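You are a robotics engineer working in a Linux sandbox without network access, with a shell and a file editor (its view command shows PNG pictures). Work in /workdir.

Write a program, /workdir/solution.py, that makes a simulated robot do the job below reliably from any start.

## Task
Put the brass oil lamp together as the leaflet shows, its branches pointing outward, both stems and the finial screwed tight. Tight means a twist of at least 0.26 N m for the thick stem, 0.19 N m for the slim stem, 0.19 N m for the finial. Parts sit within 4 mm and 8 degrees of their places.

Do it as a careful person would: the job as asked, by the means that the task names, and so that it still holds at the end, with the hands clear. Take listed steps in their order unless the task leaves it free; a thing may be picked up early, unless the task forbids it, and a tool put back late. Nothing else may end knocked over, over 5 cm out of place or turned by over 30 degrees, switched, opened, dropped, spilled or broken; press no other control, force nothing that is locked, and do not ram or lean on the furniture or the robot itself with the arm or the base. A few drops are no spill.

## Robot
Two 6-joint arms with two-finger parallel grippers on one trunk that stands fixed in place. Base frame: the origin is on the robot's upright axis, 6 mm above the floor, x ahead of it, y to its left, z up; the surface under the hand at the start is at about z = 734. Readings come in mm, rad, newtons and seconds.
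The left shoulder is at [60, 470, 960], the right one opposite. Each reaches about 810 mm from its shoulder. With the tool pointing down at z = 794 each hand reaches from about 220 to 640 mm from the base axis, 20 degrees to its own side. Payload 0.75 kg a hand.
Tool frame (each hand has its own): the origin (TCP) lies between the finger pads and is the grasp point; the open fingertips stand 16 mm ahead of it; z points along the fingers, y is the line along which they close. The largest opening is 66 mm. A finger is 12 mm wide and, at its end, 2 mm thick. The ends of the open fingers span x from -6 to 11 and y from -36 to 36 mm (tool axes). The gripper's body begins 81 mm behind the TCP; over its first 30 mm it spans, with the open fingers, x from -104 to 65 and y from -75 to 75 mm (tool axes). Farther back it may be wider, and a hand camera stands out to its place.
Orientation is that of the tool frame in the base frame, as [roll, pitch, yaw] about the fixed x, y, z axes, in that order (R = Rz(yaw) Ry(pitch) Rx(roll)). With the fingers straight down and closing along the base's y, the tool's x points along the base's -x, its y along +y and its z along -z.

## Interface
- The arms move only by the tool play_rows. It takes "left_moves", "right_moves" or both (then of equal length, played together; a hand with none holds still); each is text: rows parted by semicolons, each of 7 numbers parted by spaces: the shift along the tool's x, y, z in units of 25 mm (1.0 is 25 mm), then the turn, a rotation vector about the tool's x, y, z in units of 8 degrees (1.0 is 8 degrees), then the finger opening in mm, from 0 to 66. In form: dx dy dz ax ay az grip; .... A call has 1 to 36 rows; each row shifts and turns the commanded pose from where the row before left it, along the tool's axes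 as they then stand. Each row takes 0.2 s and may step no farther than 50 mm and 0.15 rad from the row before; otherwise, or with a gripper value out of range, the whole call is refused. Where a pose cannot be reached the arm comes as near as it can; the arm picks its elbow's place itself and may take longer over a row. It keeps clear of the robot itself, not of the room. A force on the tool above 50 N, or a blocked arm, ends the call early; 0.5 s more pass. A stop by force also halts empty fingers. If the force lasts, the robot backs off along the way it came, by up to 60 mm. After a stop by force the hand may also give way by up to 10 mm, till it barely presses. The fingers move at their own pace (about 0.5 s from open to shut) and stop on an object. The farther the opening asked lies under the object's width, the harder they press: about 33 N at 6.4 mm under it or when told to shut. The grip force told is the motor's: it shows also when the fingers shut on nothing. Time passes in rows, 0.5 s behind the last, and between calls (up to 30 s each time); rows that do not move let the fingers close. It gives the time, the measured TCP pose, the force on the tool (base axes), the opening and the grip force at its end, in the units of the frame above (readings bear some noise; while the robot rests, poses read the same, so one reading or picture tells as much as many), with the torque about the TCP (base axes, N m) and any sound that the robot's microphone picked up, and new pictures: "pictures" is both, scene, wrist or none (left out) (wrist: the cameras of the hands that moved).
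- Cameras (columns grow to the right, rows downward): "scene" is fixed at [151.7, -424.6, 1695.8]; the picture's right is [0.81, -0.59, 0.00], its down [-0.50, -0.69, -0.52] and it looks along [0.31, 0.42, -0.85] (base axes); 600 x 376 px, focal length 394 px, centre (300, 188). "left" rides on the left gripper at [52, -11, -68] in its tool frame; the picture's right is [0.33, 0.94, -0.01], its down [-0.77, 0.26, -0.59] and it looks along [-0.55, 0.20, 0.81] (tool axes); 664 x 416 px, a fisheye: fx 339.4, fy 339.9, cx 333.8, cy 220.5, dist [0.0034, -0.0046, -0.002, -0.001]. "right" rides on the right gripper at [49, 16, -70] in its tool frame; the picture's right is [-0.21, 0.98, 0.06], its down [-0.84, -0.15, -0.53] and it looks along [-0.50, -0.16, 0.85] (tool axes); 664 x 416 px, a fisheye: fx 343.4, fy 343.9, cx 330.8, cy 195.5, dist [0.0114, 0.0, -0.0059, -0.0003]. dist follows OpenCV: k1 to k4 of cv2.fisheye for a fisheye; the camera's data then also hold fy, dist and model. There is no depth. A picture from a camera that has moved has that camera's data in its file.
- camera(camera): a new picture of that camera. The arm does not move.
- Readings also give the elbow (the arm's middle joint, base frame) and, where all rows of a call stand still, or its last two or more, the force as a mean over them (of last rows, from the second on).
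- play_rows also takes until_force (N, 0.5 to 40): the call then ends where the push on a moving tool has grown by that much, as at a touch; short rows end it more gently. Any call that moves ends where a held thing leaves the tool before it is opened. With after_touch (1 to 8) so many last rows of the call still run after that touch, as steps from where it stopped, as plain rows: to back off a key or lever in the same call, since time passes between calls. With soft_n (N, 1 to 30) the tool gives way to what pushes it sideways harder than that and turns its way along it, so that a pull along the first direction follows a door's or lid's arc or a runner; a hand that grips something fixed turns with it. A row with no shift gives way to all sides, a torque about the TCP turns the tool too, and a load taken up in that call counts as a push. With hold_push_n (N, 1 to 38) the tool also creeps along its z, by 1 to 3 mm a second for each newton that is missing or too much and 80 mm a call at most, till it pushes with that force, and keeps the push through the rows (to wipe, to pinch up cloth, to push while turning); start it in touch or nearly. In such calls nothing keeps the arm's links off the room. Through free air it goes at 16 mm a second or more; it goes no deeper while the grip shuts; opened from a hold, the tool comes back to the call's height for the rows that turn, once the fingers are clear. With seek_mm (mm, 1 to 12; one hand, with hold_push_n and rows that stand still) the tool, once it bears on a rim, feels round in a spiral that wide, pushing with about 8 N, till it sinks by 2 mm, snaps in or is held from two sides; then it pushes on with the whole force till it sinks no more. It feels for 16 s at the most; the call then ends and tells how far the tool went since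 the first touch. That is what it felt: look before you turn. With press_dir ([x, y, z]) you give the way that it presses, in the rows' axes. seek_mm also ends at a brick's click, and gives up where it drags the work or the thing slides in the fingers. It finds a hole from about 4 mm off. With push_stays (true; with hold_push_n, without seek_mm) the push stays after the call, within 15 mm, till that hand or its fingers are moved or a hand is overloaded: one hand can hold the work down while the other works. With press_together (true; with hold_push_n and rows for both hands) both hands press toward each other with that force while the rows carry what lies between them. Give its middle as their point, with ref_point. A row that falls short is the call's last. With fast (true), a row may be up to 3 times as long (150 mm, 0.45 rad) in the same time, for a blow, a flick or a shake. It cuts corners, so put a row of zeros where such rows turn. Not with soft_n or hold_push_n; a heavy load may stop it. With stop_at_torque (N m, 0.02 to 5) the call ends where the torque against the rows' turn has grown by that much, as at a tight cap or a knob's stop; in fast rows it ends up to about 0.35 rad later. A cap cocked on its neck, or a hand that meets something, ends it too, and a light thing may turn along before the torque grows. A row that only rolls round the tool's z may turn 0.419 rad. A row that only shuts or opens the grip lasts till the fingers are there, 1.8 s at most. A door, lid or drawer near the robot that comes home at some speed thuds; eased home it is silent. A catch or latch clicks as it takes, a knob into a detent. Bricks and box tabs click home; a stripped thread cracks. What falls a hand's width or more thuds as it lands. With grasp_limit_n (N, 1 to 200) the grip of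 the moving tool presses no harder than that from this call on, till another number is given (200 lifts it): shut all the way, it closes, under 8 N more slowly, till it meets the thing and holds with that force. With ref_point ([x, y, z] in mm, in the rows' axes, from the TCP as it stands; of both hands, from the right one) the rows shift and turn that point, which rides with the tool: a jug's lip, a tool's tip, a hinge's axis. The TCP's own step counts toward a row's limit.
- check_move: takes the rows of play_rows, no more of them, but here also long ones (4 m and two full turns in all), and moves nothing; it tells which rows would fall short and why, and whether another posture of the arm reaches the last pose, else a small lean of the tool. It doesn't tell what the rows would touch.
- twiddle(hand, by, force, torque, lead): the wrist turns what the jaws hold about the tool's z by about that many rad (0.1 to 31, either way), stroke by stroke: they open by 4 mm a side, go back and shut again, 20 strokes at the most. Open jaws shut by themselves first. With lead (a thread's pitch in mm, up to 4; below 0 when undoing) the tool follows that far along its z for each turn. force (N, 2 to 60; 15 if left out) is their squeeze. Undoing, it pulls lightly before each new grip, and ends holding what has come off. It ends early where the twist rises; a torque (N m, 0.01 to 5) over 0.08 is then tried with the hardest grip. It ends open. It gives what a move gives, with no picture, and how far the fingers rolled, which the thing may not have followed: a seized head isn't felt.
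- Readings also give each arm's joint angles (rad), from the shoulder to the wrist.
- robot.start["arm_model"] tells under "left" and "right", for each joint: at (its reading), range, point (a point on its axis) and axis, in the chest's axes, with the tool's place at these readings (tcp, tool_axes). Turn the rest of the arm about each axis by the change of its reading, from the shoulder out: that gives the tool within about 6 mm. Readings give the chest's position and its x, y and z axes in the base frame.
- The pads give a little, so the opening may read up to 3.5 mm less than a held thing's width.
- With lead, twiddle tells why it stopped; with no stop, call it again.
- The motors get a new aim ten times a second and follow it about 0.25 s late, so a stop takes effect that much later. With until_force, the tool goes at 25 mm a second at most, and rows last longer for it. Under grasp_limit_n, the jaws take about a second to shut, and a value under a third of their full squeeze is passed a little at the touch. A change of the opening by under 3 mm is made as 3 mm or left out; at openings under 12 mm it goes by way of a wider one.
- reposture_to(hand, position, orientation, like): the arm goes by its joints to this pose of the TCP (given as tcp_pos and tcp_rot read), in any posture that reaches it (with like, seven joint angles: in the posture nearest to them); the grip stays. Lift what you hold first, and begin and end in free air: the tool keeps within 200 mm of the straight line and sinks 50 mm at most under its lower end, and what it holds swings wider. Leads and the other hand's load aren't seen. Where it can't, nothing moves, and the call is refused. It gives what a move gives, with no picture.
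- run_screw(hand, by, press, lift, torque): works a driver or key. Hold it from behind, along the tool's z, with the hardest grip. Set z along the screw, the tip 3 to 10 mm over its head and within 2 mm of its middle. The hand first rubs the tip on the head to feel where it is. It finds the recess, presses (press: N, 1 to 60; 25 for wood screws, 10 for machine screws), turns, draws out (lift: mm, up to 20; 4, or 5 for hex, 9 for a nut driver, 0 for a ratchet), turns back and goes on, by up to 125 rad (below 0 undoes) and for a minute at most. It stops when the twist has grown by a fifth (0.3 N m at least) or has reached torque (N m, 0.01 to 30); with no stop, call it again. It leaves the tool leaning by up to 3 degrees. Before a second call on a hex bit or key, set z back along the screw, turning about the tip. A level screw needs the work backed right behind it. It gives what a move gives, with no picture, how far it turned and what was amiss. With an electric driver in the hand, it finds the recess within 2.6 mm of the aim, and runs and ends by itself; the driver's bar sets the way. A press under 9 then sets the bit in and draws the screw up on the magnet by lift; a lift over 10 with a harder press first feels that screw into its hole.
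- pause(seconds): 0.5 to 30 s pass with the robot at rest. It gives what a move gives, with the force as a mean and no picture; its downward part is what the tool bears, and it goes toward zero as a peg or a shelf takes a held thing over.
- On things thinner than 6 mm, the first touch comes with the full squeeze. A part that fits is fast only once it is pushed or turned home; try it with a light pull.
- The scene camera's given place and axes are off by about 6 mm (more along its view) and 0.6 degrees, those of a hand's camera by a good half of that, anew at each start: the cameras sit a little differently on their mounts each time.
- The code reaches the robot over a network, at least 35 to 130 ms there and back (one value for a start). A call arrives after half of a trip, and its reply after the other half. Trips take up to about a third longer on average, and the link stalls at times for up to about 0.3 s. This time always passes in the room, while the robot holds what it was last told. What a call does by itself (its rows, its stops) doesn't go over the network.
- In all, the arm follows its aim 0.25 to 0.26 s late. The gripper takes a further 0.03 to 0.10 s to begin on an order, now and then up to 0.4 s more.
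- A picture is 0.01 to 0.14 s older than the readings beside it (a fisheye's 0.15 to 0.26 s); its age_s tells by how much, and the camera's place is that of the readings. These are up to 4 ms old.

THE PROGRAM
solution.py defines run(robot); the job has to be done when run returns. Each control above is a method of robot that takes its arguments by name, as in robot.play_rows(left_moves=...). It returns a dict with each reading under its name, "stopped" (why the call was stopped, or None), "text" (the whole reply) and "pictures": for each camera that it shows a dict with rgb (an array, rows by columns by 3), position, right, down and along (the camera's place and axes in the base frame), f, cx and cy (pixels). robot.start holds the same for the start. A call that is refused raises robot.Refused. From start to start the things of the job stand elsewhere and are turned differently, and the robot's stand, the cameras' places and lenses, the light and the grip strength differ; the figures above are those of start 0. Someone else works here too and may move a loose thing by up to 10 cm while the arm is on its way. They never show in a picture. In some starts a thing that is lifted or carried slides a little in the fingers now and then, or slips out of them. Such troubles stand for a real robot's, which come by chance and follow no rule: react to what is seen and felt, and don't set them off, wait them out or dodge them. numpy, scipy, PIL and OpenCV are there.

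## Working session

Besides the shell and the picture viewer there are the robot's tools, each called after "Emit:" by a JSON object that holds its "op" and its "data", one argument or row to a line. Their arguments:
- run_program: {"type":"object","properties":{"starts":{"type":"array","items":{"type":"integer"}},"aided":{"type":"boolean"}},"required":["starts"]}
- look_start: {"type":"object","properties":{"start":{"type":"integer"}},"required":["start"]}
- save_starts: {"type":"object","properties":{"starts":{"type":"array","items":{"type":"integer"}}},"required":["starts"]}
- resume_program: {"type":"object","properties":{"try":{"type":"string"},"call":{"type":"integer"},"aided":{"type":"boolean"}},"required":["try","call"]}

Start 0 reads:
clock: 0.0
left_tcp_pos: [404.4, 208.8, 1000.6]
left_tcp_rot: [3.13, -0.017, 3.137]
left_contact_force: [-0.2, 0.3, -1.1]
left_wrist_torque: [0.05, 0.02, -0.01]
left_gripper_width: 65.9
left_gripper_force: 0.0
left_joint angles: [0.649, 0.272, 0.0, 1.407, 0.0, 1.485, 0.644]
left_elbow: [170.1, 386.1, 1233.1]
right_tcp_pos: [338.5, -97.3, 1028.5]
right_tcp_rot: [-3.124, -0.014, -3.133]
right_contact_force: [-0.3, 0.7, 0.4]
right_wrist_torque: [-0.02, 0.03, -0.04]
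right_gripper_width: 65.9
right_gripper_force: 0.1
right_joint angles: [0.929, 0.394, 0.0, 1.129, 0.002, 1.642, 0.92]
right_elbow: [162.1, -334.0, 1214.0]
chest position: [0.1, 0.1, 960.0]
chest axes: [[1.0, -0.0001, 0.0], [0.0001, 1.0, 0.0], [0.0, 0.0, 1.0]]
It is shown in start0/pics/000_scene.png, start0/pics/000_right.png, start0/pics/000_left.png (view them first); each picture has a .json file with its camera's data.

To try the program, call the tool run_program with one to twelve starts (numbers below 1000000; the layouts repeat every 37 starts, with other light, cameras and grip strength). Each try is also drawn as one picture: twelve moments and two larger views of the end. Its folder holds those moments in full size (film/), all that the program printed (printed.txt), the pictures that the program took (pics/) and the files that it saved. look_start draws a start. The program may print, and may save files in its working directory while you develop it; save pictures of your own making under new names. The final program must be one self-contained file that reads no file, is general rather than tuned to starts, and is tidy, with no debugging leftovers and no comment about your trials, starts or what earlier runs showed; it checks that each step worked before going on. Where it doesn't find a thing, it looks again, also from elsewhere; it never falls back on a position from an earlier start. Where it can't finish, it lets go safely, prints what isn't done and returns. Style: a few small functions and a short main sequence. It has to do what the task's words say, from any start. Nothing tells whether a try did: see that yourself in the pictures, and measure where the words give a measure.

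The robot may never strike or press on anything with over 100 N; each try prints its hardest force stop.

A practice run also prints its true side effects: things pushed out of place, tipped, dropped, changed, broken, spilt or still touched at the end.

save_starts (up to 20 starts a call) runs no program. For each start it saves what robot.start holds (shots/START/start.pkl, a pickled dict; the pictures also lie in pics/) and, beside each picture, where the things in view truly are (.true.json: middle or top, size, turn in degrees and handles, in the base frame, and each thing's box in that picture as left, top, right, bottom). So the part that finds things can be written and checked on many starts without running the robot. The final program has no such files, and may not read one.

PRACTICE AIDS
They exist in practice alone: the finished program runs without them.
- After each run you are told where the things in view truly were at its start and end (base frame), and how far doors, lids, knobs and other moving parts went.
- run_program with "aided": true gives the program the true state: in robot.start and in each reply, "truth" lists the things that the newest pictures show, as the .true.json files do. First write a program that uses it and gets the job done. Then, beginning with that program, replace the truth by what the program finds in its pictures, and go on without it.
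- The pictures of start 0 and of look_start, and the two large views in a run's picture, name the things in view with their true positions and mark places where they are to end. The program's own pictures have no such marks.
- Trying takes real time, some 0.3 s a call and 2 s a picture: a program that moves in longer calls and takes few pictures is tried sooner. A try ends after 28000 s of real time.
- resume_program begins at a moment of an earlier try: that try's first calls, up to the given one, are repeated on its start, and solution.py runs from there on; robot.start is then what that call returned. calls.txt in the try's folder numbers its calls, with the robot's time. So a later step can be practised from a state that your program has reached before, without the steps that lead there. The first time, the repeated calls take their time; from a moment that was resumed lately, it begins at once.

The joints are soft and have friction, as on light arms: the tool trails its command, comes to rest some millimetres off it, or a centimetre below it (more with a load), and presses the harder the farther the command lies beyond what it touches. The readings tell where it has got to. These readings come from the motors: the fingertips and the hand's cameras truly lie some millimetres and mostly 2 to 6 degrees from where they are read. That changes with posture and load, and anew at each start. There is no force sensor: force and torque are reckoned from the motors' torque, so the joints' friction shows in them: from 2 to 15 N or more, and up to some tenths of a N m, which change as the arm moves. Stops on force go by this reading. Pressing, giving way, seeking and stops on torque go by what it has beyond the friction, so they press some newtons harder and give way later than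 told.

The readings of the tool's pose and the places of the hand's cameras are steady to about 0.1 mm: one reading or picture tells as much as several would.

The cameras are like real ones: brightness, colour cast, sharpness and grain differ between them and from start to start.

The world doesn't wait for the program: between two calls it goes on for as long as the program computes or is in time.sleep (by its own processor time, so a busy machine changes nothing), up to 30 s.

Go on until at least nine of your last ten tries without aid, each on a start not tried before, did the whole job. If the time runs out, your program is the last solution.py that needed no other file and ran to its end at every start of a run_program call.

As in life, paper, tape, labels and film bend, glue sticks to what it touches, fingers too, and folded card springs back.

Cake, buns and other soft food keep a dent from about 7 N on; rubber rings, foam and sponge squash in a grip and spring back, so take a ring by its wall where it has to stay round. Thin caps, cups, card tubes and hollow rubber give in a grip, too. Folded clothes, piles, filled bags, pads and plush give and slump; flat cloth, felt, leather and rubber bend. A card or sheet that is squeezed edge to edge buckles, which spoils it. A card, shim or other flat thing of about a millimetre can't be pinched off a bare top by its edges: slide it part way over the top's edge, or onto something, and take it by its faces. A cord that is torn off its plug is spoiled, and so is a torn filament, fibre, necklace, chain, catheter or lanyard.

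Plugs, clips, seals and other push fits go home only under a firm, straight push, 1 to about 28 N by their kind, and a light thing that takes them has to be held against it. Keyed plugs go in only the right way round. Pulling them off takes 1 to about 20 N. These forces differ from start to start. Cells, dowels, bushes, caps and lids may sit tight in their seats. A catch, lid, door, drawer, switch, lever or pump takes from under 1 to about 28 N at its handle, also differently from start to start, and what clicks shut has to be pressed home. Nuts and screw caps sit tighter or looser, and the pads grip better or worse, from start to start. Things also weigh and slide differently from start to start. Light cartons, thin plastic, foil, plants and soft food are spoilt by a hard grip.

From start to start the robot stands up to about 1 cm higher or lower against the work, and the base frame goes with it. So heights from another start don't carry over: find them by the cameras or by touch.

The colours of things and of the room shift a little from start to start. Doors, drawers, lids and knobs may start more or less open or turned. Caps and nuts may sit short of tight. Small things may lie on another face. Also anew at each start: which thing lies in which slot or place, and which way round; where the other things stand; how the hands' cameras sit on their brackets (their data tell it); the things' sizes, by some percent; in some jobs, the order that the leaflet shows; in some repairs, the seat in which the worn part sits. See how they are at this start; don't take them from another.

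```bash
cd /workdir; ls -laR . | head -50; cat start0/pics/*.json; nproc; free -g; python3 -c "import cv2, numpy, scipy; print(cv2.__version__, numpy.__version__, scipy.__version__)"
```

```text
.:
total 16
drwxr-xr-x  4 agent agent 4096 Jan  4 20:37 .
drwxr-xr-x 22 root  root  4096 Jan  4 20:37 ..
drwxr-xr-x  2 agent agent 4096 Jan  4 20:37 pics
drwxr-xr-x  3 agent agent 4096 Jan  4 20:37 start0

./pics:
total 8
drwxr-xr-x 2 agent agent 4096 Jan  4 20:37 .
drwxr-xr-x 4 agent agent 4096 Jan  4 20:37 ..

./start0:
total 12
drwxr-xr-x 3 agent agent 4096 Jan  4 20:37 .
drwxr-xr-x 4 agent agent 4096 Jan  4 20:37 ..
drwxr-xr-x 2 agent agent 4096 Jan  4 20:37 pics

./start0/pics:
total 1076
drwxr-xr-x 2 agent agent   4096 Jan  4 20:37 .
drwxr-xr-x 3 agent agent   4096 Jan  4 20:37 ..
-rw-r--r-- 1 agent agent    270 Jan  1  1970 000_left.json
-rw-r--r-- 1 agent agent 431981 Jan  1  1970 000_left.png
-rw-r--r-- 1 agent agent    271 Jan  1  1970 000_right.json
-rw-r--r-- 1 agent agent 348712 Jan  1  1970 000_right.png
-rw-r--r-- 1 agent agent    196 Jan  1  1970 000_scene.json
-rw-r--r-- 1 agent agent 294762 Jan  1  1970 000_scene.png
{"position": [352.4, 196.4, 1070.1], "right": [-0.3277, 0.9443, 0.0292], "down": [0.7777, 0.252, 0.576], "along": [0.5365, 0.2115, -0.8169], "f": 339.4, "cx": 333.8, "cy": 220.5, "fy": 339.9, "dist": [0.0034, -0.0046, -0.002, -0.001], "model": "fisheye", "age_s": 0.222}{"position": [290.4, -81.5, 1101.5], "right": [0.1975, 0.9768, -0.0826], "down": [0.8473, -0.1277, 0.5156], "along": [0.4931, -0.1718, -0.8529], "f": 343.4, "cx": 330.8, "cy": 195.5, "fy": 343.9, "dist": [0.0114, 0.0, -0.0059, -0.0003], "model": "fisheye", "age_s": 0.18}{"position": [151.7, -424.6, 1695.8], "right": [0.8075, -0.5899, 0.0], "down": [-0.503, -0.6886, -0.5223], "along":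 [0.3081, 0.4217, -0.8528], "f": 393.6, "cx": 300.0, "cy": 188.0, "age_s": 0.026}2
               total        used        free      shared  buff/cache   available
Mem:               3           0           3           0           0           3
Swap:              0           0           0
4.12.0 2.3.5 1.16.1
```

View /workdir/start0/pics/000_scene.png

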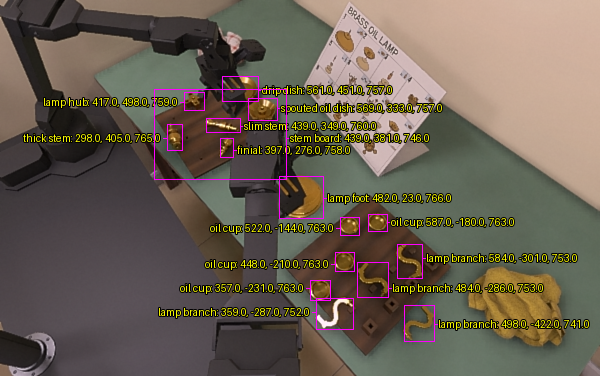

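View /workdir/start0/pics/000_right.png

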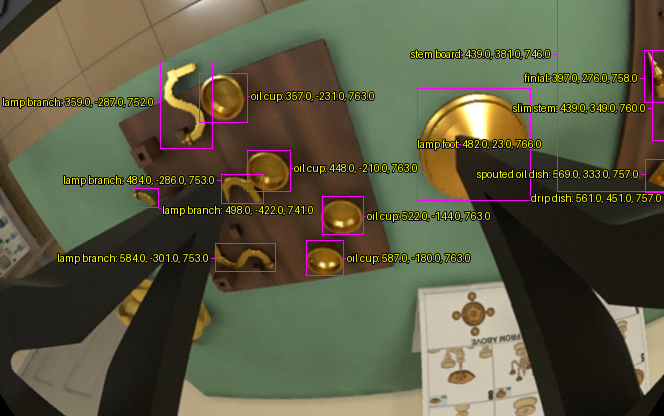

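View /workdir/start0/pics/000_left.png

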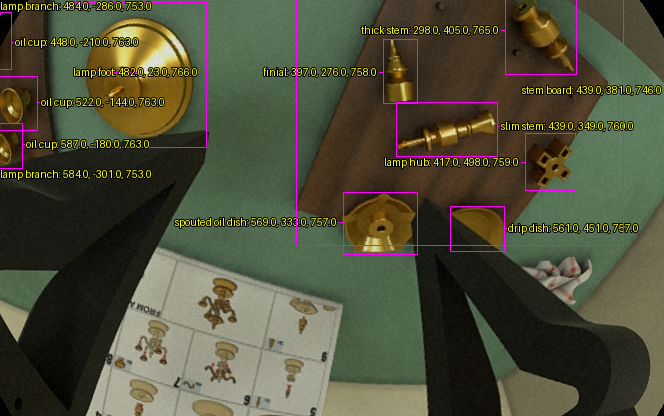

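Emit:
{"op": "save_starts", "data": {
  "starts": [0,1,2,3,4,5,6,7,8,9,10,11]
}}

```text
shots/0: start.pkl, pics/000_scene.true.json, pics/000_right.true.json, pics/000_left.true.json
shots/1: start.pkl, pics/000_scene.true.json, pics/000_right.true.json, pics/000_left.true.json
shots/2: start.pkl, pics/000_scene.true.json, pics/000_right.true.json, pics/000_left.true.json
shots/3: start.pkl, pics/000_scene.true.json, pics/000_right.true.json, pics/000_left.true.json
shots/4: start.pkl, pics/000_scene.true.json, pics/000_right.true.json, pics/000_left.true.json
shots/5: start.pkl, pics/000_scene.true.json, pics/000_right.true.json, pics/000_left.true.json
shots/6: start.pkl, pics/000_scene.true.json, pics/000_right.true.json, pics/000_left.true.json
shots/7: start.pkl, pics/000_scene.true.json, pics/000_right.true.json, pics/000_left.true.json
shots/8: start.pkl, pics/000_scene.true.json, pics/000_right.true.json, pics/000_left.true.json
shots/9: start.pkl, pics/000_scene.true.json, pics/000_right.true.json, pics/000_left.true.json
shots/10: start.pkl, pics/000_scene.true.json, pics/000_right.true.json, pics/000_left.true.json
shots/11: start.pkl, pics/000_scene.true.json, pics/000_right.true.json, pics/000_left.true.json
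```

Emit:
{"op": "look_start", "data": {
  "start": 1
}}

```text
clock: 0.0
left_tcp_pos: [340.2, 95.7, 991.1]
left_tcp_rot: [3.122, -0.014, 3.138]
left_contact_force: [0.2, 0.0, 0.3]
left_wrist_torque: [0.06, 0.01, -0.03]
left_gripper_width: 66.1
left_gripper_force: 0.0
left_joint angles: [0.929, 0.405, 0.0, 1.237, 0.0, 1.522, 0.923]
left_elbow: [164.1, 331.8, 1212.2]
right_tcp_pos: [318.4, -152.9, 1065.8]
right_tcp_rot: [-3.126, -0.014, -3.136]
right_contact_force: [0.5, -0.1, 0.8]
right_wrist_torque: [-0.06, 0.02, 0.0]
right_gripper_width: 66.1
right_gripper_force: 0.0
right_joint angles: [0.887, 0.187, 0.0, 1.312, 0.0, 1.665, 0.881]
right_elbow: [131.9, -382.0, 1243.9]
chest position: [-0.1, -0.0, 960.0]
chest axes: [[1.0, 0.0, 0.0], [0.0, 1.0, 0.0], [0.0, 0.0, 1.0]]
pictures: runs/002_start1/pics/000_scene.png, runs/002_start1/pics/000_right.png, runs/002_start1/pics/000_left.png
```

```bash
cd /workdir; ls -R shots/0 runs; cat shots/0/pics/000_scene.true.json; echo; cat shots/0/pics/000_left.true.json; echo; python3 -c "
import pickle
s=pickle.load(open('shots/0/start.pkl','rb'))
for k,v in s.items():
    if k!='pictures': print(k,repr(v))
for k,v in s['pictures'].items(): print(k,{a:b for a,b in v.items() if a!='rgb'})
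"
```

```text
runs:
002_start1

runs/002_start1:
pics

runs/002_start1/pics:
000_left.json
000_left.png
000_right.json
000_right.png
000_scene.json
000_scene.png

shots/0:
pics
start.pkl

shots/0/pics:
000_left.json
000_left.png
000_left.true.json
000_right.json
000_right.png
000_right.true.json
000_scene.json
000_scene.png
000_scene.true.json
{"time_s": 0.0, "things": [{"name": "lamp foot", "centre": [482.0, 23.0, 766.0], "size": [136.0, 136.0, 64.0], "yaw": -68.0, "tilt": 0, "foot_top_z": [734.0, 798.0], "box": [279, 176, 323, 218]}, {"name": "drip dish", "centre": [561.0, 451.0, 757.0], "size": [116.0, 117.0, 19.0], "yaw": 36.0, "tilt": 0, "foot_top_z": [747.0, 766.0], "box": [222, 76, 258, 101]}, {"name": "lamp hub", "centre": [417.0, 498.0, 759.0], "size": [59.0, 59.0, 24.0], "yaw": -95.0, "tilt": 0, "foot_top_z": [747.0, 771.0], "box": [184, 92, 204, 110]}, {"name": "spouted oil dish", "centre": [569.0, 333.0, 757.0], "size": [91.0, 91.0, 19.0], "yaw": -70.0, "tilt": 0, "foot_top_z": [747.0, 766.0], "box": [248, 98, 277, 120]}, {"name": "lamp branch", "centre": [359.0, -287.0, 752.0], "size": [91.0, 16.0, 47.0], "yaw": 5.0, "tilt": 79, "foot_top_z": [730.0, 775.0], "box": [316, 298, 353, 329]}, {"name": "oil cup", "centre": [357.0, -231.0, 763.0], "size": [44.0, 44.0, 31.0], "yaw": -176.0, "tilt": 0, "foot_top_z": [747.0, 779.0], "box": [310, 280, 330, 300]}, {"name": "lamp branch", "centre": [484.0, -286.0, 753.0], "size": [91.0, 16.0, 47.0], "yaw": -79.0, "tilt": 90, "foot_top_z": [743.0, 764.0], "box": [357, 262, 388, 297]}, {"name": "oil cup", "centre": [448.0, -210.0, 763.0], "size": [44.0, 44.0, 31.0], "yaw": 23.0, "tilt": 0, "foot_top_z": [747.0, 779.0], "box": [335, 252, 354, 271]}, {"name": "lamp branch", "centre": [498.0, -422.0, 741.0], "size": [91.0, 16.0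, 47.0], "yaw": 178.0, "tilt": 90, "foot_top_z": [730.0, 751.0], "box": [404, 305, 434, 341]}, {"name": "oil cup", "centre": [522.0, -144.0, 763.0], "size": [44.0, 44.0, 31.0], "yaw": 25.0, "tilt": 0, "foot_top_z": [747.0, 779.0], "box": [340, 217, 359, 235]}, {"name": "lamp branch", "centre": [584.0, -301.0, 753.0], "size": [91.0, 16.0, 47.0], "yaw": 83.0, "tilt": 90, "foot_top_z": [743.0, 764.0], "box": [397, 244, 422, 278]}, {"name": "oil cup", "centre": [587.0, -180.0, 763.0], "size": [44.0, 44.0, 31.0], "yaw": -43.0, "tilt": 0, "foot_top_z": [747.0, 779.0], "box": [368, 214, 387, 231]}, {"name": "thick stem", "centre": [298.0, 405.0, 765.0], "size": [38.0, 37.0, 91.0], "yaw": 165.0, "tilt": 90, "foot_top_z": [747.0, 784.0], "box": [167, 124, 182, 150]}, {"name": "slim stem", "centre": [439.0, 349.0, 760.0], "size": [27.0, 27.0, 102.0], "yaw": 37.0, "tilt": 90, "foot_top_z": [747.0, 774.0], "box": [206, 118, 240, 132]}, {"name": "finial", "centre": [397.0, 276.0, 758.0], "size": [27.0, 27.0, 57.0], "yaw": -60.0, "tilt": 100, "foot_top_z": [740.0, 776.0], "box": [220, 138, 233, 157]}, {"name": "stem board", "centre": [439.0, 381.0, 746.0], "size": [283.0, 314.0, 22.0], "yaw": -92.0, "tilt": 0, "foot_top_z": [734.0, 757.0], "box": [154, 89, 286, 179]}]}
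{"time_s": 0.0, "things": [{"name": "lamp foot", "centre": [482.0, 23.0, 766.0], "size": [136.0, 136.0, 64.0], "yaw": -68.0, "tilt": 0, "foot_top_z": [734.0, 798.0], "box": [73, 2, 206, 147]}, {"name": "drip dish", "centre": [561.0, 451.0, 757.0], "size": [116.0, 117.0, 19.0], "yaw": 36.0, "tilt": 0, "foot_top_z": [747.0, 766.0], "box": [450, 206, 504, 251]}, {"name": "lamp hub", "centre": [417.0, 498.0, 759.0], "size": [59.0, 59.0, 24.0], "yaw": -95.0, "tilt": 0, "foot_top_z": [747.0, 771.0], "box": [525, 133, 575, 190]}, {"name": "spouted oil dish", "centre": [569.0, 333.0, 757.0], "size": [91.0, 91.0, 19.0], "yaw": -70.0, "tilt": 0, "foot_top_z": [747.0, 766.0], "box": [343, 192, 417, 254]}, {"name": "lamp branch", "centre": [359.0, -287.0, 752.0], "size": [91.0, 16.0, 47.0], "yaw": 5.0, "tilt": 79, "foot_top_z": [730.0, 775.0]}, {"name": "oil cup", "centre": [357.0, -231.0, 763.0], "size": [44.0, 44.0, 31.0], "yaw": -176.0, "tilt": 0, "foot_top_z": [747.0, 779.0]}, {"name": "lamp branch", "centre": [484.0, -286.0, 753.0], "size": [91.0, 16.0, 47.0], "yaw": -79.0, "tilt": 90, "foot_top_z": [743.0, 764.0], "box": [-30, 54, -10, 82]}, {"name": "oil cup", "centre": [448.0, -210.0, 763.0], "size": [44.0, 44.0, 31.0], "yaw": 23.0, "tilt": 0, "foot_top_z": [747.0, 779.0], "box": [-26, 12, 11, 69]}, {"name": "lamp branch", "centre": [498.0, -422.0, 741.0], "size": [91.0, 16.0, 47.0], "yaw": 178.0, "tilt": 90, "foot_top_z": [730.0, 751.0]}, {"name": "oil cup", "centre": [522.0, -144.0, 763.0], "size": [44.0, 44.0, 31.0], "yaw": 25.0, "tilt": 0, "foot_top_z": [747.0, 779.0], "box": [-6, 76, 37, 130]}, {"name": "lamp branch", "centre": [584.0, -301.0, 753.0], "size": [91.0, 16.0, 47.0], "yaw": 83.0, "tilt": 90, "foot_top_z": [743.0, 764.0], "box": [-43, 112, -12, 154]}, {"name":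 "oil cup", "centre": [587.0, -180.0, 763.0], "size": [44.0, 44.0, 31.0], "yaw": -43.0, "tilt": 0, "foot_top_z": [747.0, 779.0], "box": [-13, 123, 22, 168]}, {"name": "thick stem", "centre": [298.0, 405.0, 765.0], "size": [38.0, 37.0, 91.0], "yaw": 165.0, "tilt": 90, "foot_top_z": [747.0, 784.0], "box": [505, -9, 576, 74]}, {"name": "slim stem", "centre": [439.0, 349.0, 760.0], "size": [27.0, 27.0, 102.0], "yaw": 37.0, "tilt": 90, "foot_top_z": [747.0, 774.0], "box": [396, 102, 497, 156]}, {"name": "finial", "centre": [397.0, 276.0, 758.0], "size": [27.0, 27.0, 57.0], "yaw": -60.0, "tilt": 100, "foot_top_z": [740.0, 776.0], "box": [383, 39, 417, 103]}, {"name": "stem board", "centre": [439.0, 381.0, 746.0], "size": [283.0, 314.0, 22.0], "yaw": -92.0, "tilt": 0, "foot_top_z": [734.0, 757.0], "box": [296, -62, 623, 245]}]}
stopped None
text 'clock: 0.0\nleft_tcp_pos: [404.4, 208.8, 1000.6]\nleft_tcp_rot: [3.13, -0.017, 3.137]\nleft_contact_force: [-0.2, 0.3, -1.1]\nleft_wrist_torque: [0.05, 0.02, -0.01]\nleft_gripper_width: 65.9\nleft_gripper_force: 0.0\nleft_joint angles: [0.649, 0.272, 0.0, 1.407, 0.0, 1.485, 0.644]\nleft_elbow: [170.1, 386.1, 1233.1]\nright_tcp_pos: [338.5, -97.3, 1028.5]\nright_tcp_rot: [-3.124, -0.014, -3.133]\nright_contact_force: [-0.3, 0.7, 0.4]\nright_wrist_torque: [-0.02, 0.03, -0.04]\nright_gripper_width: 65.9\nright_gripper_force: 0.1\nright_joint angles: [0.929, 0.394, 0.0, 1.129, 0.002, 1.642, 0.92]\nright_elbow: [162.1, -334.0, 1214.0]\nchest position: [0.1, 0.1, 960.0]\nchest axes: [[1.0, -0.0001, 0.0], [0.0001, 1.0, 0.0], [0.0, 0.0, 1.0]]'
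clock 0.0
left_tcp_pos [404.4, 208.8, 1000.6]
left_tcp_rot [3.13, -0.017, 3.137]
left_contact_force [-0.2, 0.3, -1.1]
left_wrist_torque [0.05, 0.02, -0.01]
left_gripper_width 65.9
left_gripper_force 0.0
left_joint angles [0.649, 0.272, 0.0, 1.407, 0.0, 1.485, 0.644]
left_elbow [170.1, 386.1, 1233.1]
right_tcp_pos [338.5, -97.3, 1028.5]
right_tcp_rot [-3.124, -0.014, -3.133]
right_contact_force [-0.3, 0.7, 0.4]
right_wrist_torque [-0.02, 0.03, -0.04]
right_gripper_width 65.9
right_gripper_force 0.1
right_joint angles [0.929, 0.394, 0.0, 1.129, 0.002, 1.642, 0.92]
right_elbow [162.1, -334.0, 1214.0]
chest position [0.1, 0.1, 960.0]
chest axes [[1.0, -0.0001, 0.0], [0.0001, 1.0, 0.0], [0.0, 0.0, 1.0]]
arm_model {'left': {'at': [0.64874, 0.27279, 0.0, 1.40621, 0.00052, 1.48458, 0.64333], 'range': [[-3.05433, 3.05433], [-1.81514, 1.22173], [0.0, 0.0], [0.03491, 3.10669], [-3.05433, 3.05433], [-1.8326, 2.19911], [-3.05433, 3.05433]], 'point': [[60.0, 470.0, -48.0], [60.0, 470.0, 0.0], [60.0, 470.0, 0.0], [170.1, 386.5, 272.9], [328.6, 266.4, 251.3], [407.8, 206.3, 240.4], [405.9, 207.7, 135.7]], 'axis': [[0.0, 0.0, -1.0], [0.6041, 0.7969, 0.0], [0.0, 0.0, 0.0], [0.6041, 0.7969, 0.0], [-0.7922, 0.6006, 0.108], [0.6041, 0.7969, -0.0005], [0.0178, -0.0129, 0.9998]], 'slides': [False, False, False, False, False, False, False], 'tcp': [404.3, 208.9, 40.8], 'tool_axes': [[-0.9998, 0.0043, 0.0171], [0.0046, 0.9999, 0.0128], [-0.017, 0.0129, -0.9998]]}, 'right': {'at': [0.92886, 0.39462, 0.0, 1.1287, 0.0014, 1.64148, 0.91996], 'range': [[-3.05433, 3.05433], [-1.81514, 1.22173], [0.0, 0.0], [0.03491, 3.10669], [-3.05433, 3.05433], [-1.8326, 2.19911], [-3.05433, 3.05433]], 'point': [[60.0, -470.0, -48.1], [60.0, -470.0, 0.0], [60.0, -470.0, 0.0], [162.0, -333.6, 254.0], [281.6, -173.6,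 263.5], [341.4, -93.6, 268.3], [339.8, -95.4, 163.6]], 'axis': [[0.0, 0.0, 1.0], [-0.8009, 0.5988, 0.0], [0.0, 0.0, 0.0], [-0.8009, 0.5988, 0.0], [0.5981, 0.8, 0.0474], [-0.801, 0.5987, 0.0014], [-0.015, -0.0178, -0.9997]], 'slides': [False, False, False, False, False, False, False], 'tcp': [338.5, -97.1, 68.6], 'tool_axes': [[-0.9999, -0.0081, 0.0144], [-0.0084, 0.9998, -0.0176], [-0.0142, -0.0178, -0.9997]]}}
scene {'position': array([ 151.7, -424.6, 1695.8]), 'right': array([ 0.8075, -0.5899,  0.    ]), 'down': array([-0.503 , -0.6886, -0.5223]), 'along': array([ 0.3081,  0.4217, -0.8528]), 'f': 393.6, 'cx': 300.0, 'cy': 188.0, 'age_s': 0.026}
right {'position': array([ 290.4,  -81.5, 1101.5]), 'right': array([ 0.1975,  0.9768, -0.0826]), 'down': array([ 0.8473, -0.1277,  0.5156]), 'along': array([ 0.4931, -0.1718, -0.8529]), 'f': 343.4, 'cx': 330.8, 'cy': 195.5, 'fy': 343.9, 'dist': array([ 0.0114,  0.    , -0.0059, -0.0003]), 'model': 'fisheye', 'age_s': 0.18}
left {'position': array([ 352.4,  196.4, 1070.1]), 'right': array([-0.3277,  0.9443,  0.0292]), 'down': array([0.7777, 0.252 , 0.576 ]), 'along': array([ 0.5365,  0.2115, -0.8169]), 'f': 339.4, 'cx': 333.8, 'cy': 220.5, 'fy': 339.9, 'dist': array([ 0.0034, -0.0046, -0.002 , -0.001 ]), 'model': 'fisheye', 'age_s': 0.222}
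```

View /workdir/runs/002_start1/pics/000_scene.png

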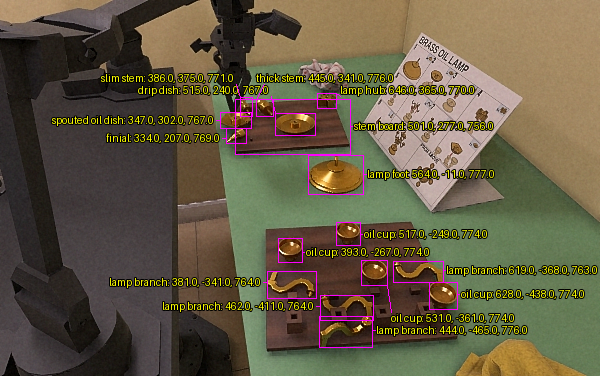

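```bash
cd /workdir; mkdir -p dev tmp; cat > dev/mont.py <<'E'
import sys, cv2, numpy as np
def mont(ims, cols, out, scale=1):
    h=max(i.shape[0] for i in ims); w=max(i.shape[1] for i in ims)
    rows=(len(ims)+cols-1)//cols
    M=np.zeros((rows*h,cols*w,3),np.uint8)
    for k,i in enumerate(ims):
        if i.ndim==2: i=np.dstack([i]*3)
        M[k//cols*h:k//cols*h+i.shape[0],k%cols*w:k%cols*w+i.shape[1]]=i
    if scale!=1: M=cv2.resize(M,None,fx=scale,fy=scale,interpolation=cv2.INTER_CUBIC if scale>1 else cv2.INTER_AREA)
    cv2.imwrite(out,M)
if __name__=='__main__':
    out,cols,scale=sys.argv[1],int(sys.argv[2]),float(sys.argv[3])
    mont([cv2.imread(f) for f in sys.argv[4:]],cols,out,scale)
E
python3 dev/mont.py tmp/m.png 3 1 $(for i in 0 1 2 3 4 5 6 7 8 9 10 11; do echo shots/$i/pics/000_scene.png; done)
python3 -c "
import json
for i in range(12):
    t=json.load(open(f'shots/{i}/pics/000_scene.true.json'))['things']
    c=json.load(open(f'shots/{i}/pics/000_scene.json'))
    print(i,c['position'],c['along'],c['f'])
    if i<4:
      for o in t: print('   ',o['name'],o['centre'],o['size'],o['yaw'],o['tilt'],o['foot_top_z'])
"
```

```text
0 [151.7, -424.6, 1695.8] [0.3081, 0.4217, -0.8528] 393.6
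    lamp foot [482.0, 23.0, 766.0] [136.0, 136.0, 64.0] -68.0 0 [734.0, 798.0]
    drip dish [561.0, 451.0, 757.0] [116.0, 117.0, 19.0] 36.0 0 [747.0, 766.0]
    lamp hub [417.0, 498.0, 759.0] [59.0, 59.0, 24.0] -95.0 0 [747.0, 771.0]
    spouted oil dish [569.0, 333.0, 757.0] [91.0, 91.0, 19.0] -70.0 0 [747.0, 766.0]
    lamp branch [359.0, -287.0, 752.0] [91.0, 16.0, 47.0] 5.0 79 [730.0, 775.0]
    oil cup [357.0, -231.0, 763.0] [44.0, 44.0, 31.0] -176.0 0 [747.0, 779.0]
    lamp branch [484.0, -286.0, 753.0] [91.0, 16.0, 47.0] -79.0 90 [743.0, 764.0]
    oil cup [448.0, -210.0, 763.0] [44.0, 44.0, 31.0] 23.0 0 [747.0, 779.0]
    lamp branch [498.0, -422.0, 741.0] [91.0, 16.0, 47.0] 178.0 90 [730.0, 751.0]
    oil cup [522.0, -144.0, 763.0] [44.0, 44.0, 31.0] 25.0 0 [747.0, 779.0]
    lamp branch [584.0, -301.0, 753.0] [91.0, 16.0, 47.0] 83.0 90 [743.0, 764.0]
    oil cup [587.0, -180.0, 763.0] [44.0, 44.0, 31.0] -43.0 0 [747.0, 779.0]
    thick stem [298.0, 405.0, 765.0] [38.0, 37.0, 91.0] 165.0 90 [747.0, 784.0]
    slim stem [439.0, 349.0, 760.0] [27.0, 27.0, 102.0] 37.0 90 [747.0, 774.0]
    finial [397.0, 276.0, 758.0] [27.0, 27.0, 57.0] -60.0 100 [740.0, 776.0]
    stem board [439.0, 381.0, 746.0] [283.0, 314.0, 22.0] -92.0 0 [734.0, 757.0]
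1 [278.1, -866.8, 1394.0] [0.1715, 0.7807, -0.601] 433.2
    lamp foot [564.0, -11.0, 777.0] [138.0, 138.0, 65.0] 11.0 0 [745.0, 810.0]
    drip dish [515.0, 240.0, 767.0] [118.0, 118.0, 19.0] 100.0 0 [758.0, 777.0]
    lamp hub [646.0, 365.0, 770.0] [60.0, 60.0, 24.0] -82.0 0 [758.0, 782.0]
    spouted oil dish [347.0, 302.0, 767.0] [92.0, 92.0, 19.0] -3.0 0 [758.0, 777.0]
    lamp branch [619.0, -368.0, 763.0] [92.0, 17.0, 47.0] 162.0 83 [750.0, 776.0]
    oil cup [393.0, -267.0, 774.0] [45.0, 45.0, 32.0] 2.0 0 [758.0, 790.0]
    lamp branch [444.0, -465.0, 776.0] [92.0, 17.0, 47.0] 9.0 8 [746.0, 806.0]
    oil cup [517.0, -249.0, 774.0] [45.0, 45.0, 32.0] -108.0 0 [758.0, 790.0]
    lamp branch [462.0, -411.0, 764.0] [92.0, 17.0, 47.0] 164.0 90 [754.0, 775.0]
    oil cup [531.0, -361.0, 774.0] [45.0, 45.0, 32.0] 128.0 0 [758.0, 790.0]
    lamp branch [381.0, -341.0, 764.0] [92.0, 17.0, 47.0] -27.0 90 [754.0, 775.0]
    oil cup [628.0, -438.0, 774.0] [45.0, 45.0, 32.0] 77.0 0 [758.0, 790.0]
    thick stem [445.0, 341.0, 776.0] [38.0, 37.0, 92.0] 14.0 90 [758.0, 795.0]
    slim stem [386.0, 375.0, 771.0] [28.0, 27.0, 103.0] 8.0 90 [758.0, 785.0]
    finial [334.0, 207.0, 769.0] [28.0, 27.0, 57.0] -61.0 100 [751.0, 787.0]
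    stem board [501.0, 277.0, 756.0] [287.0, 319.0, 22.0] -97.0 0 [745.0, 767.0]
2 [205.7, -781.5, 1541.1] [0.2928, 0.6283, -0.7208] 396.3
    lamp foot [521.0, -46.0, 769.0] [126.0, 126.0, 59.0] 152.0 0 [739.0, 798.0]
    drip dish [549.0, 447.0, 759.0] [107.0, 108.0, 17.0] 134.0 15 [731.0, 786.0]
    lamp hub [438.0, 269.0, 762.0] [55.0, 55.0, 22.0] 48.0 0 [751.0, 773.0]
    spouted oil dish [548.0, 231.0, 760.0] [84.0, 84.0, 17.0] -27.0 0 [751.0, 768.0]
    lamp branch [314.0, -329.0, 757.0] [84.0, 15.0, 43.0] 39.0 86 [746.0, 767.0]
    oil cup [333.0, -256.0, 766.0] [41.0, 41.0, 29.0] -174.0 0 [751.0, 780.0]
    lamp branch [342.0, -445.0, 752.0] [84.0, 15.0, 43.0] 95.0 92 [735.0, 769.0]
    oil cup [416.0, -277.0, 766.0] [41.0, 41.0, 29.0] -10.0 0 [751.0, 780.0]
    lamp branch [427.0, -447.0, 755.0] [84.0, 15.0, 43.0] -65.0 90 [747.0, 762.0]
    oil cup [492.0, -242.0, 766.0] [41.0, 41.0, 29.0] -47.0 0 [751.0, 780.0]
    lamp branch [580.0, -434.0, 752.0] [84.0, 15.0, 43.0] -144.0 89 [735.0, 768.0]
    oil cup [545.0, -354.0, 766.0] [41.0, 41.0, 29.0] -121.0 0 [751.0, 780.0]
    thick stem [403.0, 424.0, 768.0] [35.0, 34.0, 84.0] -67.0 90 [751.0, 785.0]
    slim stem [688.0, 220.0, 752.0] [25.0, 25.0, 94.0] -26.0 90 [735.0, 769.0]
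    finial [348.0, 255.0, 761.0] [25.0, 25.0, 52.0] -172.0 100 [745.0, 778.0]
    branch board [445.0, -329.0, 759.0] [262.0, 291.0, 39.0] -107.0 0 [739.0, 778.0]
3 [-46.7, -1020.0, 2222.4] [0.292, 0.5398, -0.7895] 516.5
    lamp foot [446.0, 85.0, 776.0] [137.0, 137.0, 64.0] 133.0 0 [743.0, 808.0]
    drip dish [633.0, 389.0, 766.0] [116.0, 117.0, 19.0] -57.0 0 [756.0, 775.0]
    lamp hub [549.0, 444.0, 768.0] [60.0, 60.0, 24.0] -61.0 0 [756.0, 780.0]
    spouted oil dish [564.0, 248.0, 766.0] [91.0, 91.0, 19.0] -1.0 0 [756.0, 775.0]
    lamp branch [306.0, -385.0, 774.0] [91.0, 16.0, 47.0] -45.0 8 [744.0, 804.0]
    oil cup [327.0, -214.0, 772.0] [44.0, 44.0, 32.0] -76.0 0 [756.0, 788.0]
    lamp branch [430.0, -396.0, 761.0] [91.0, 16.0, 47.0] 76.0 86 [747.0, 774.0]
    oil cup [513.0, -272.0, 772.0] [44.0, 44.0, 32.0] 174.0 0 [756.0, 788.0]
    lamp branch [566.0, -399.0, 762.0] [91.0, 16.0, 47.0] -142.0 83 [749.0, 775.0]
    oil cup [474.0, -438.0, 761.0] [44.0, 44.0, 32.0] -14.0 64 [727.0, 795.0]
    lamp branch [368.0, -358.0, 763.0] [91.0, 16.0, 47.0] -87.0 90 [752.0, 773.0]
    oil cup [480.0, -183.0, 772.0] [44.0, 44.0, 32.0] -42.0 0 [756.0, 788.0]
    thick stem [373.0, 415.0, 775.0] [38.0, 37.0, 91.0] -13.0 90 [756.0, 793.0]
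    slim stem [366.0, 325.0, 769.0] [27.0, 27.0, 102.0] -54.0 90 [756.0, 783.0]
    finial [460.0, 247.0, 767.0] [27.0, 27.0, 57.0] -29.0 100 [749.0, 785.0]
    stem board [510.0, 354.0, 755.0] [284.0, 315.0, 22.0] -99.0 0 [743.0, 766.0]
4 [-830.6, -1260.1, 2204.5] [0.5725, 0.5577, -0.601] 516.5
5 [435.5, -821.0, 1434.5] [0.0005, 0.7602, -0.6497] 351.5
6 [122.3, -849.1, 1395.1] [0.4453, 0.6754, -0.5878] 442.4
7 [-559.6, -709.5, 2068.1] [0.5715, 0.4181, -0.7061] 516.5
8 [72.6, -762.5, 1649.2] [0.3415, 0.5249, -0.7797] 360.7
9 [166.5, -870.2, 1460.5] [0.3342, 0.6656, -0.6673] 405.4
10 [504.8, -741.8, 1529.5] [-0.083, 0.6925, -0.7166] 372.7
11 [323.3, 619.4, 1744.8] [0.1732, -0.5102, -0.8424] 338.4
```

View /workdir/tmp/m.png

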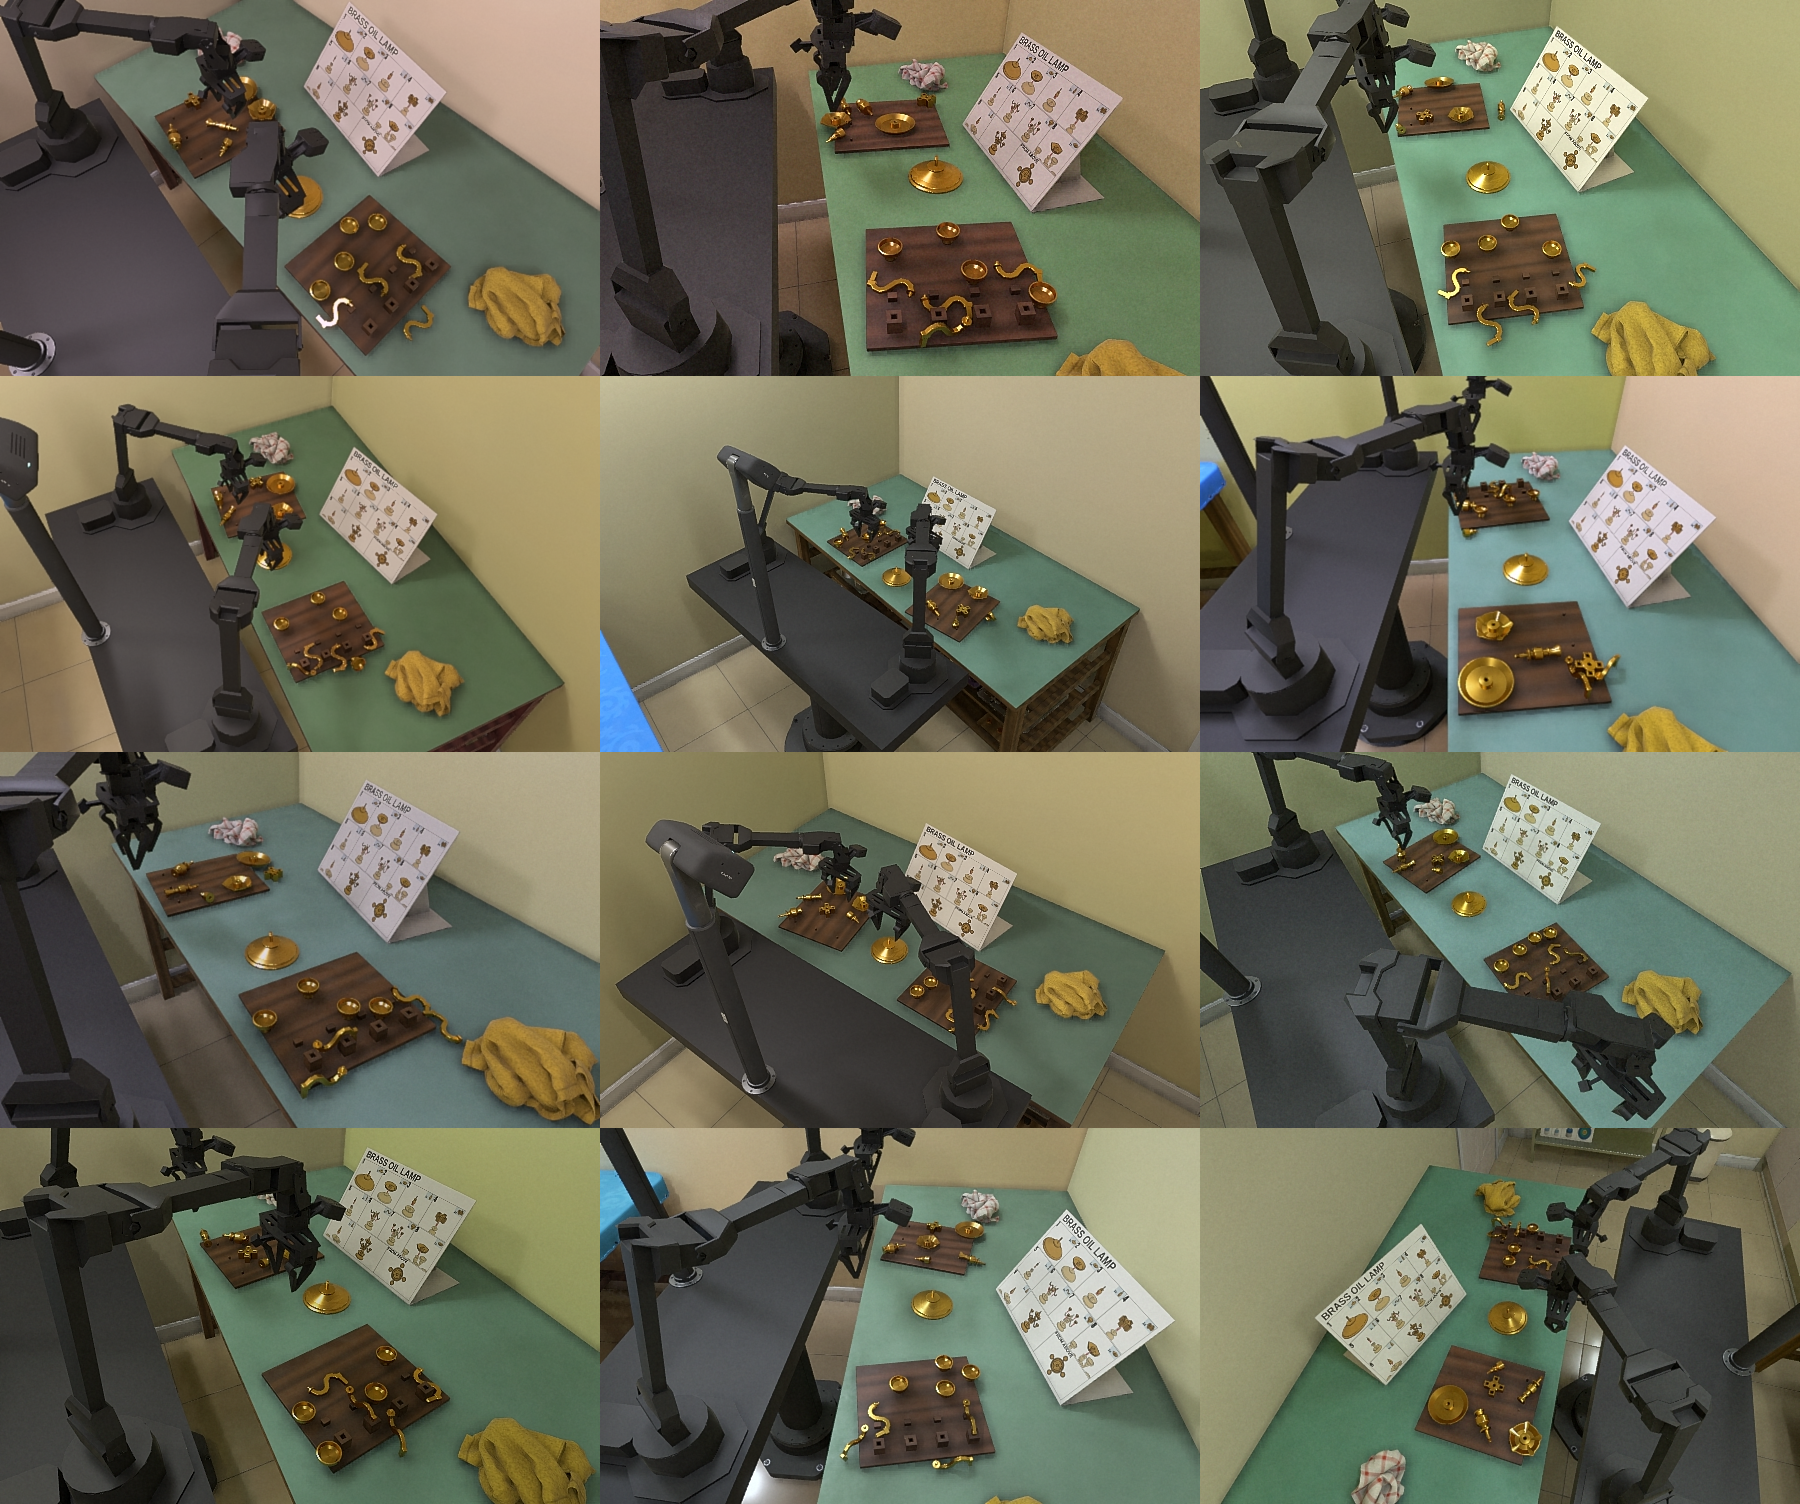

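Emit:
{"op": "save_starts", "data": {
  "starts": [12,13,14,15,16,17,18,19,20,21,22,23,24]
}}

```text
shots/12: start.pkl, pics/000_scene.true.json, pics/000_right.true.json, pics/000_left.true.json
shots/13: start.pkl, pics/000_scene.true.json, pics/000_right.true.json, pics/000_left.true.json
shots/14: start.pkl, pics/000_scene.true.json, pics/000_right.true.json, pics/000_left.true.json
shots/15: start.pkl, pics/000_scene.true.json, pics/000_right.true.json, pics/000_left.true.json
shots/16: start.pkl, pics/000_scene.true.json, pics/000_right.true.json, pics/000_left.true.json
shots/17: start.pkl, pics/000_scene.true.json, pics/000_right.true.json, pics/000_left.true.json
shots/18: start.pkl, pics/000_scene.true.json, pics/000_right.true.json, pics/000_left.true.json
shots/19: start.pkl, pics/000_scene.true.json, pics/000_right.true.json, pics/000_left.true.json
shots/20: start.pkl, pics/000_scene.true.json, pics/000_right.true.json, pics/000_left.true.json
shots/21: start.pkl, pics/000_scene.true.json, pics/000_right.true.json, pics/000_left.true.json
shots/22: start.pkl, pics/000_scene.true.json, pics/000_right.true.json, pics/000_left.true.json
shots/23: start.pkl, pics/000_scene.true.json, pics/000_right.true.json, pics/000_left.true.json
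shots/24: start.pkl, pics/000_scene.true.json, pics/000_right.true.json, pics/000_left.true.json
```

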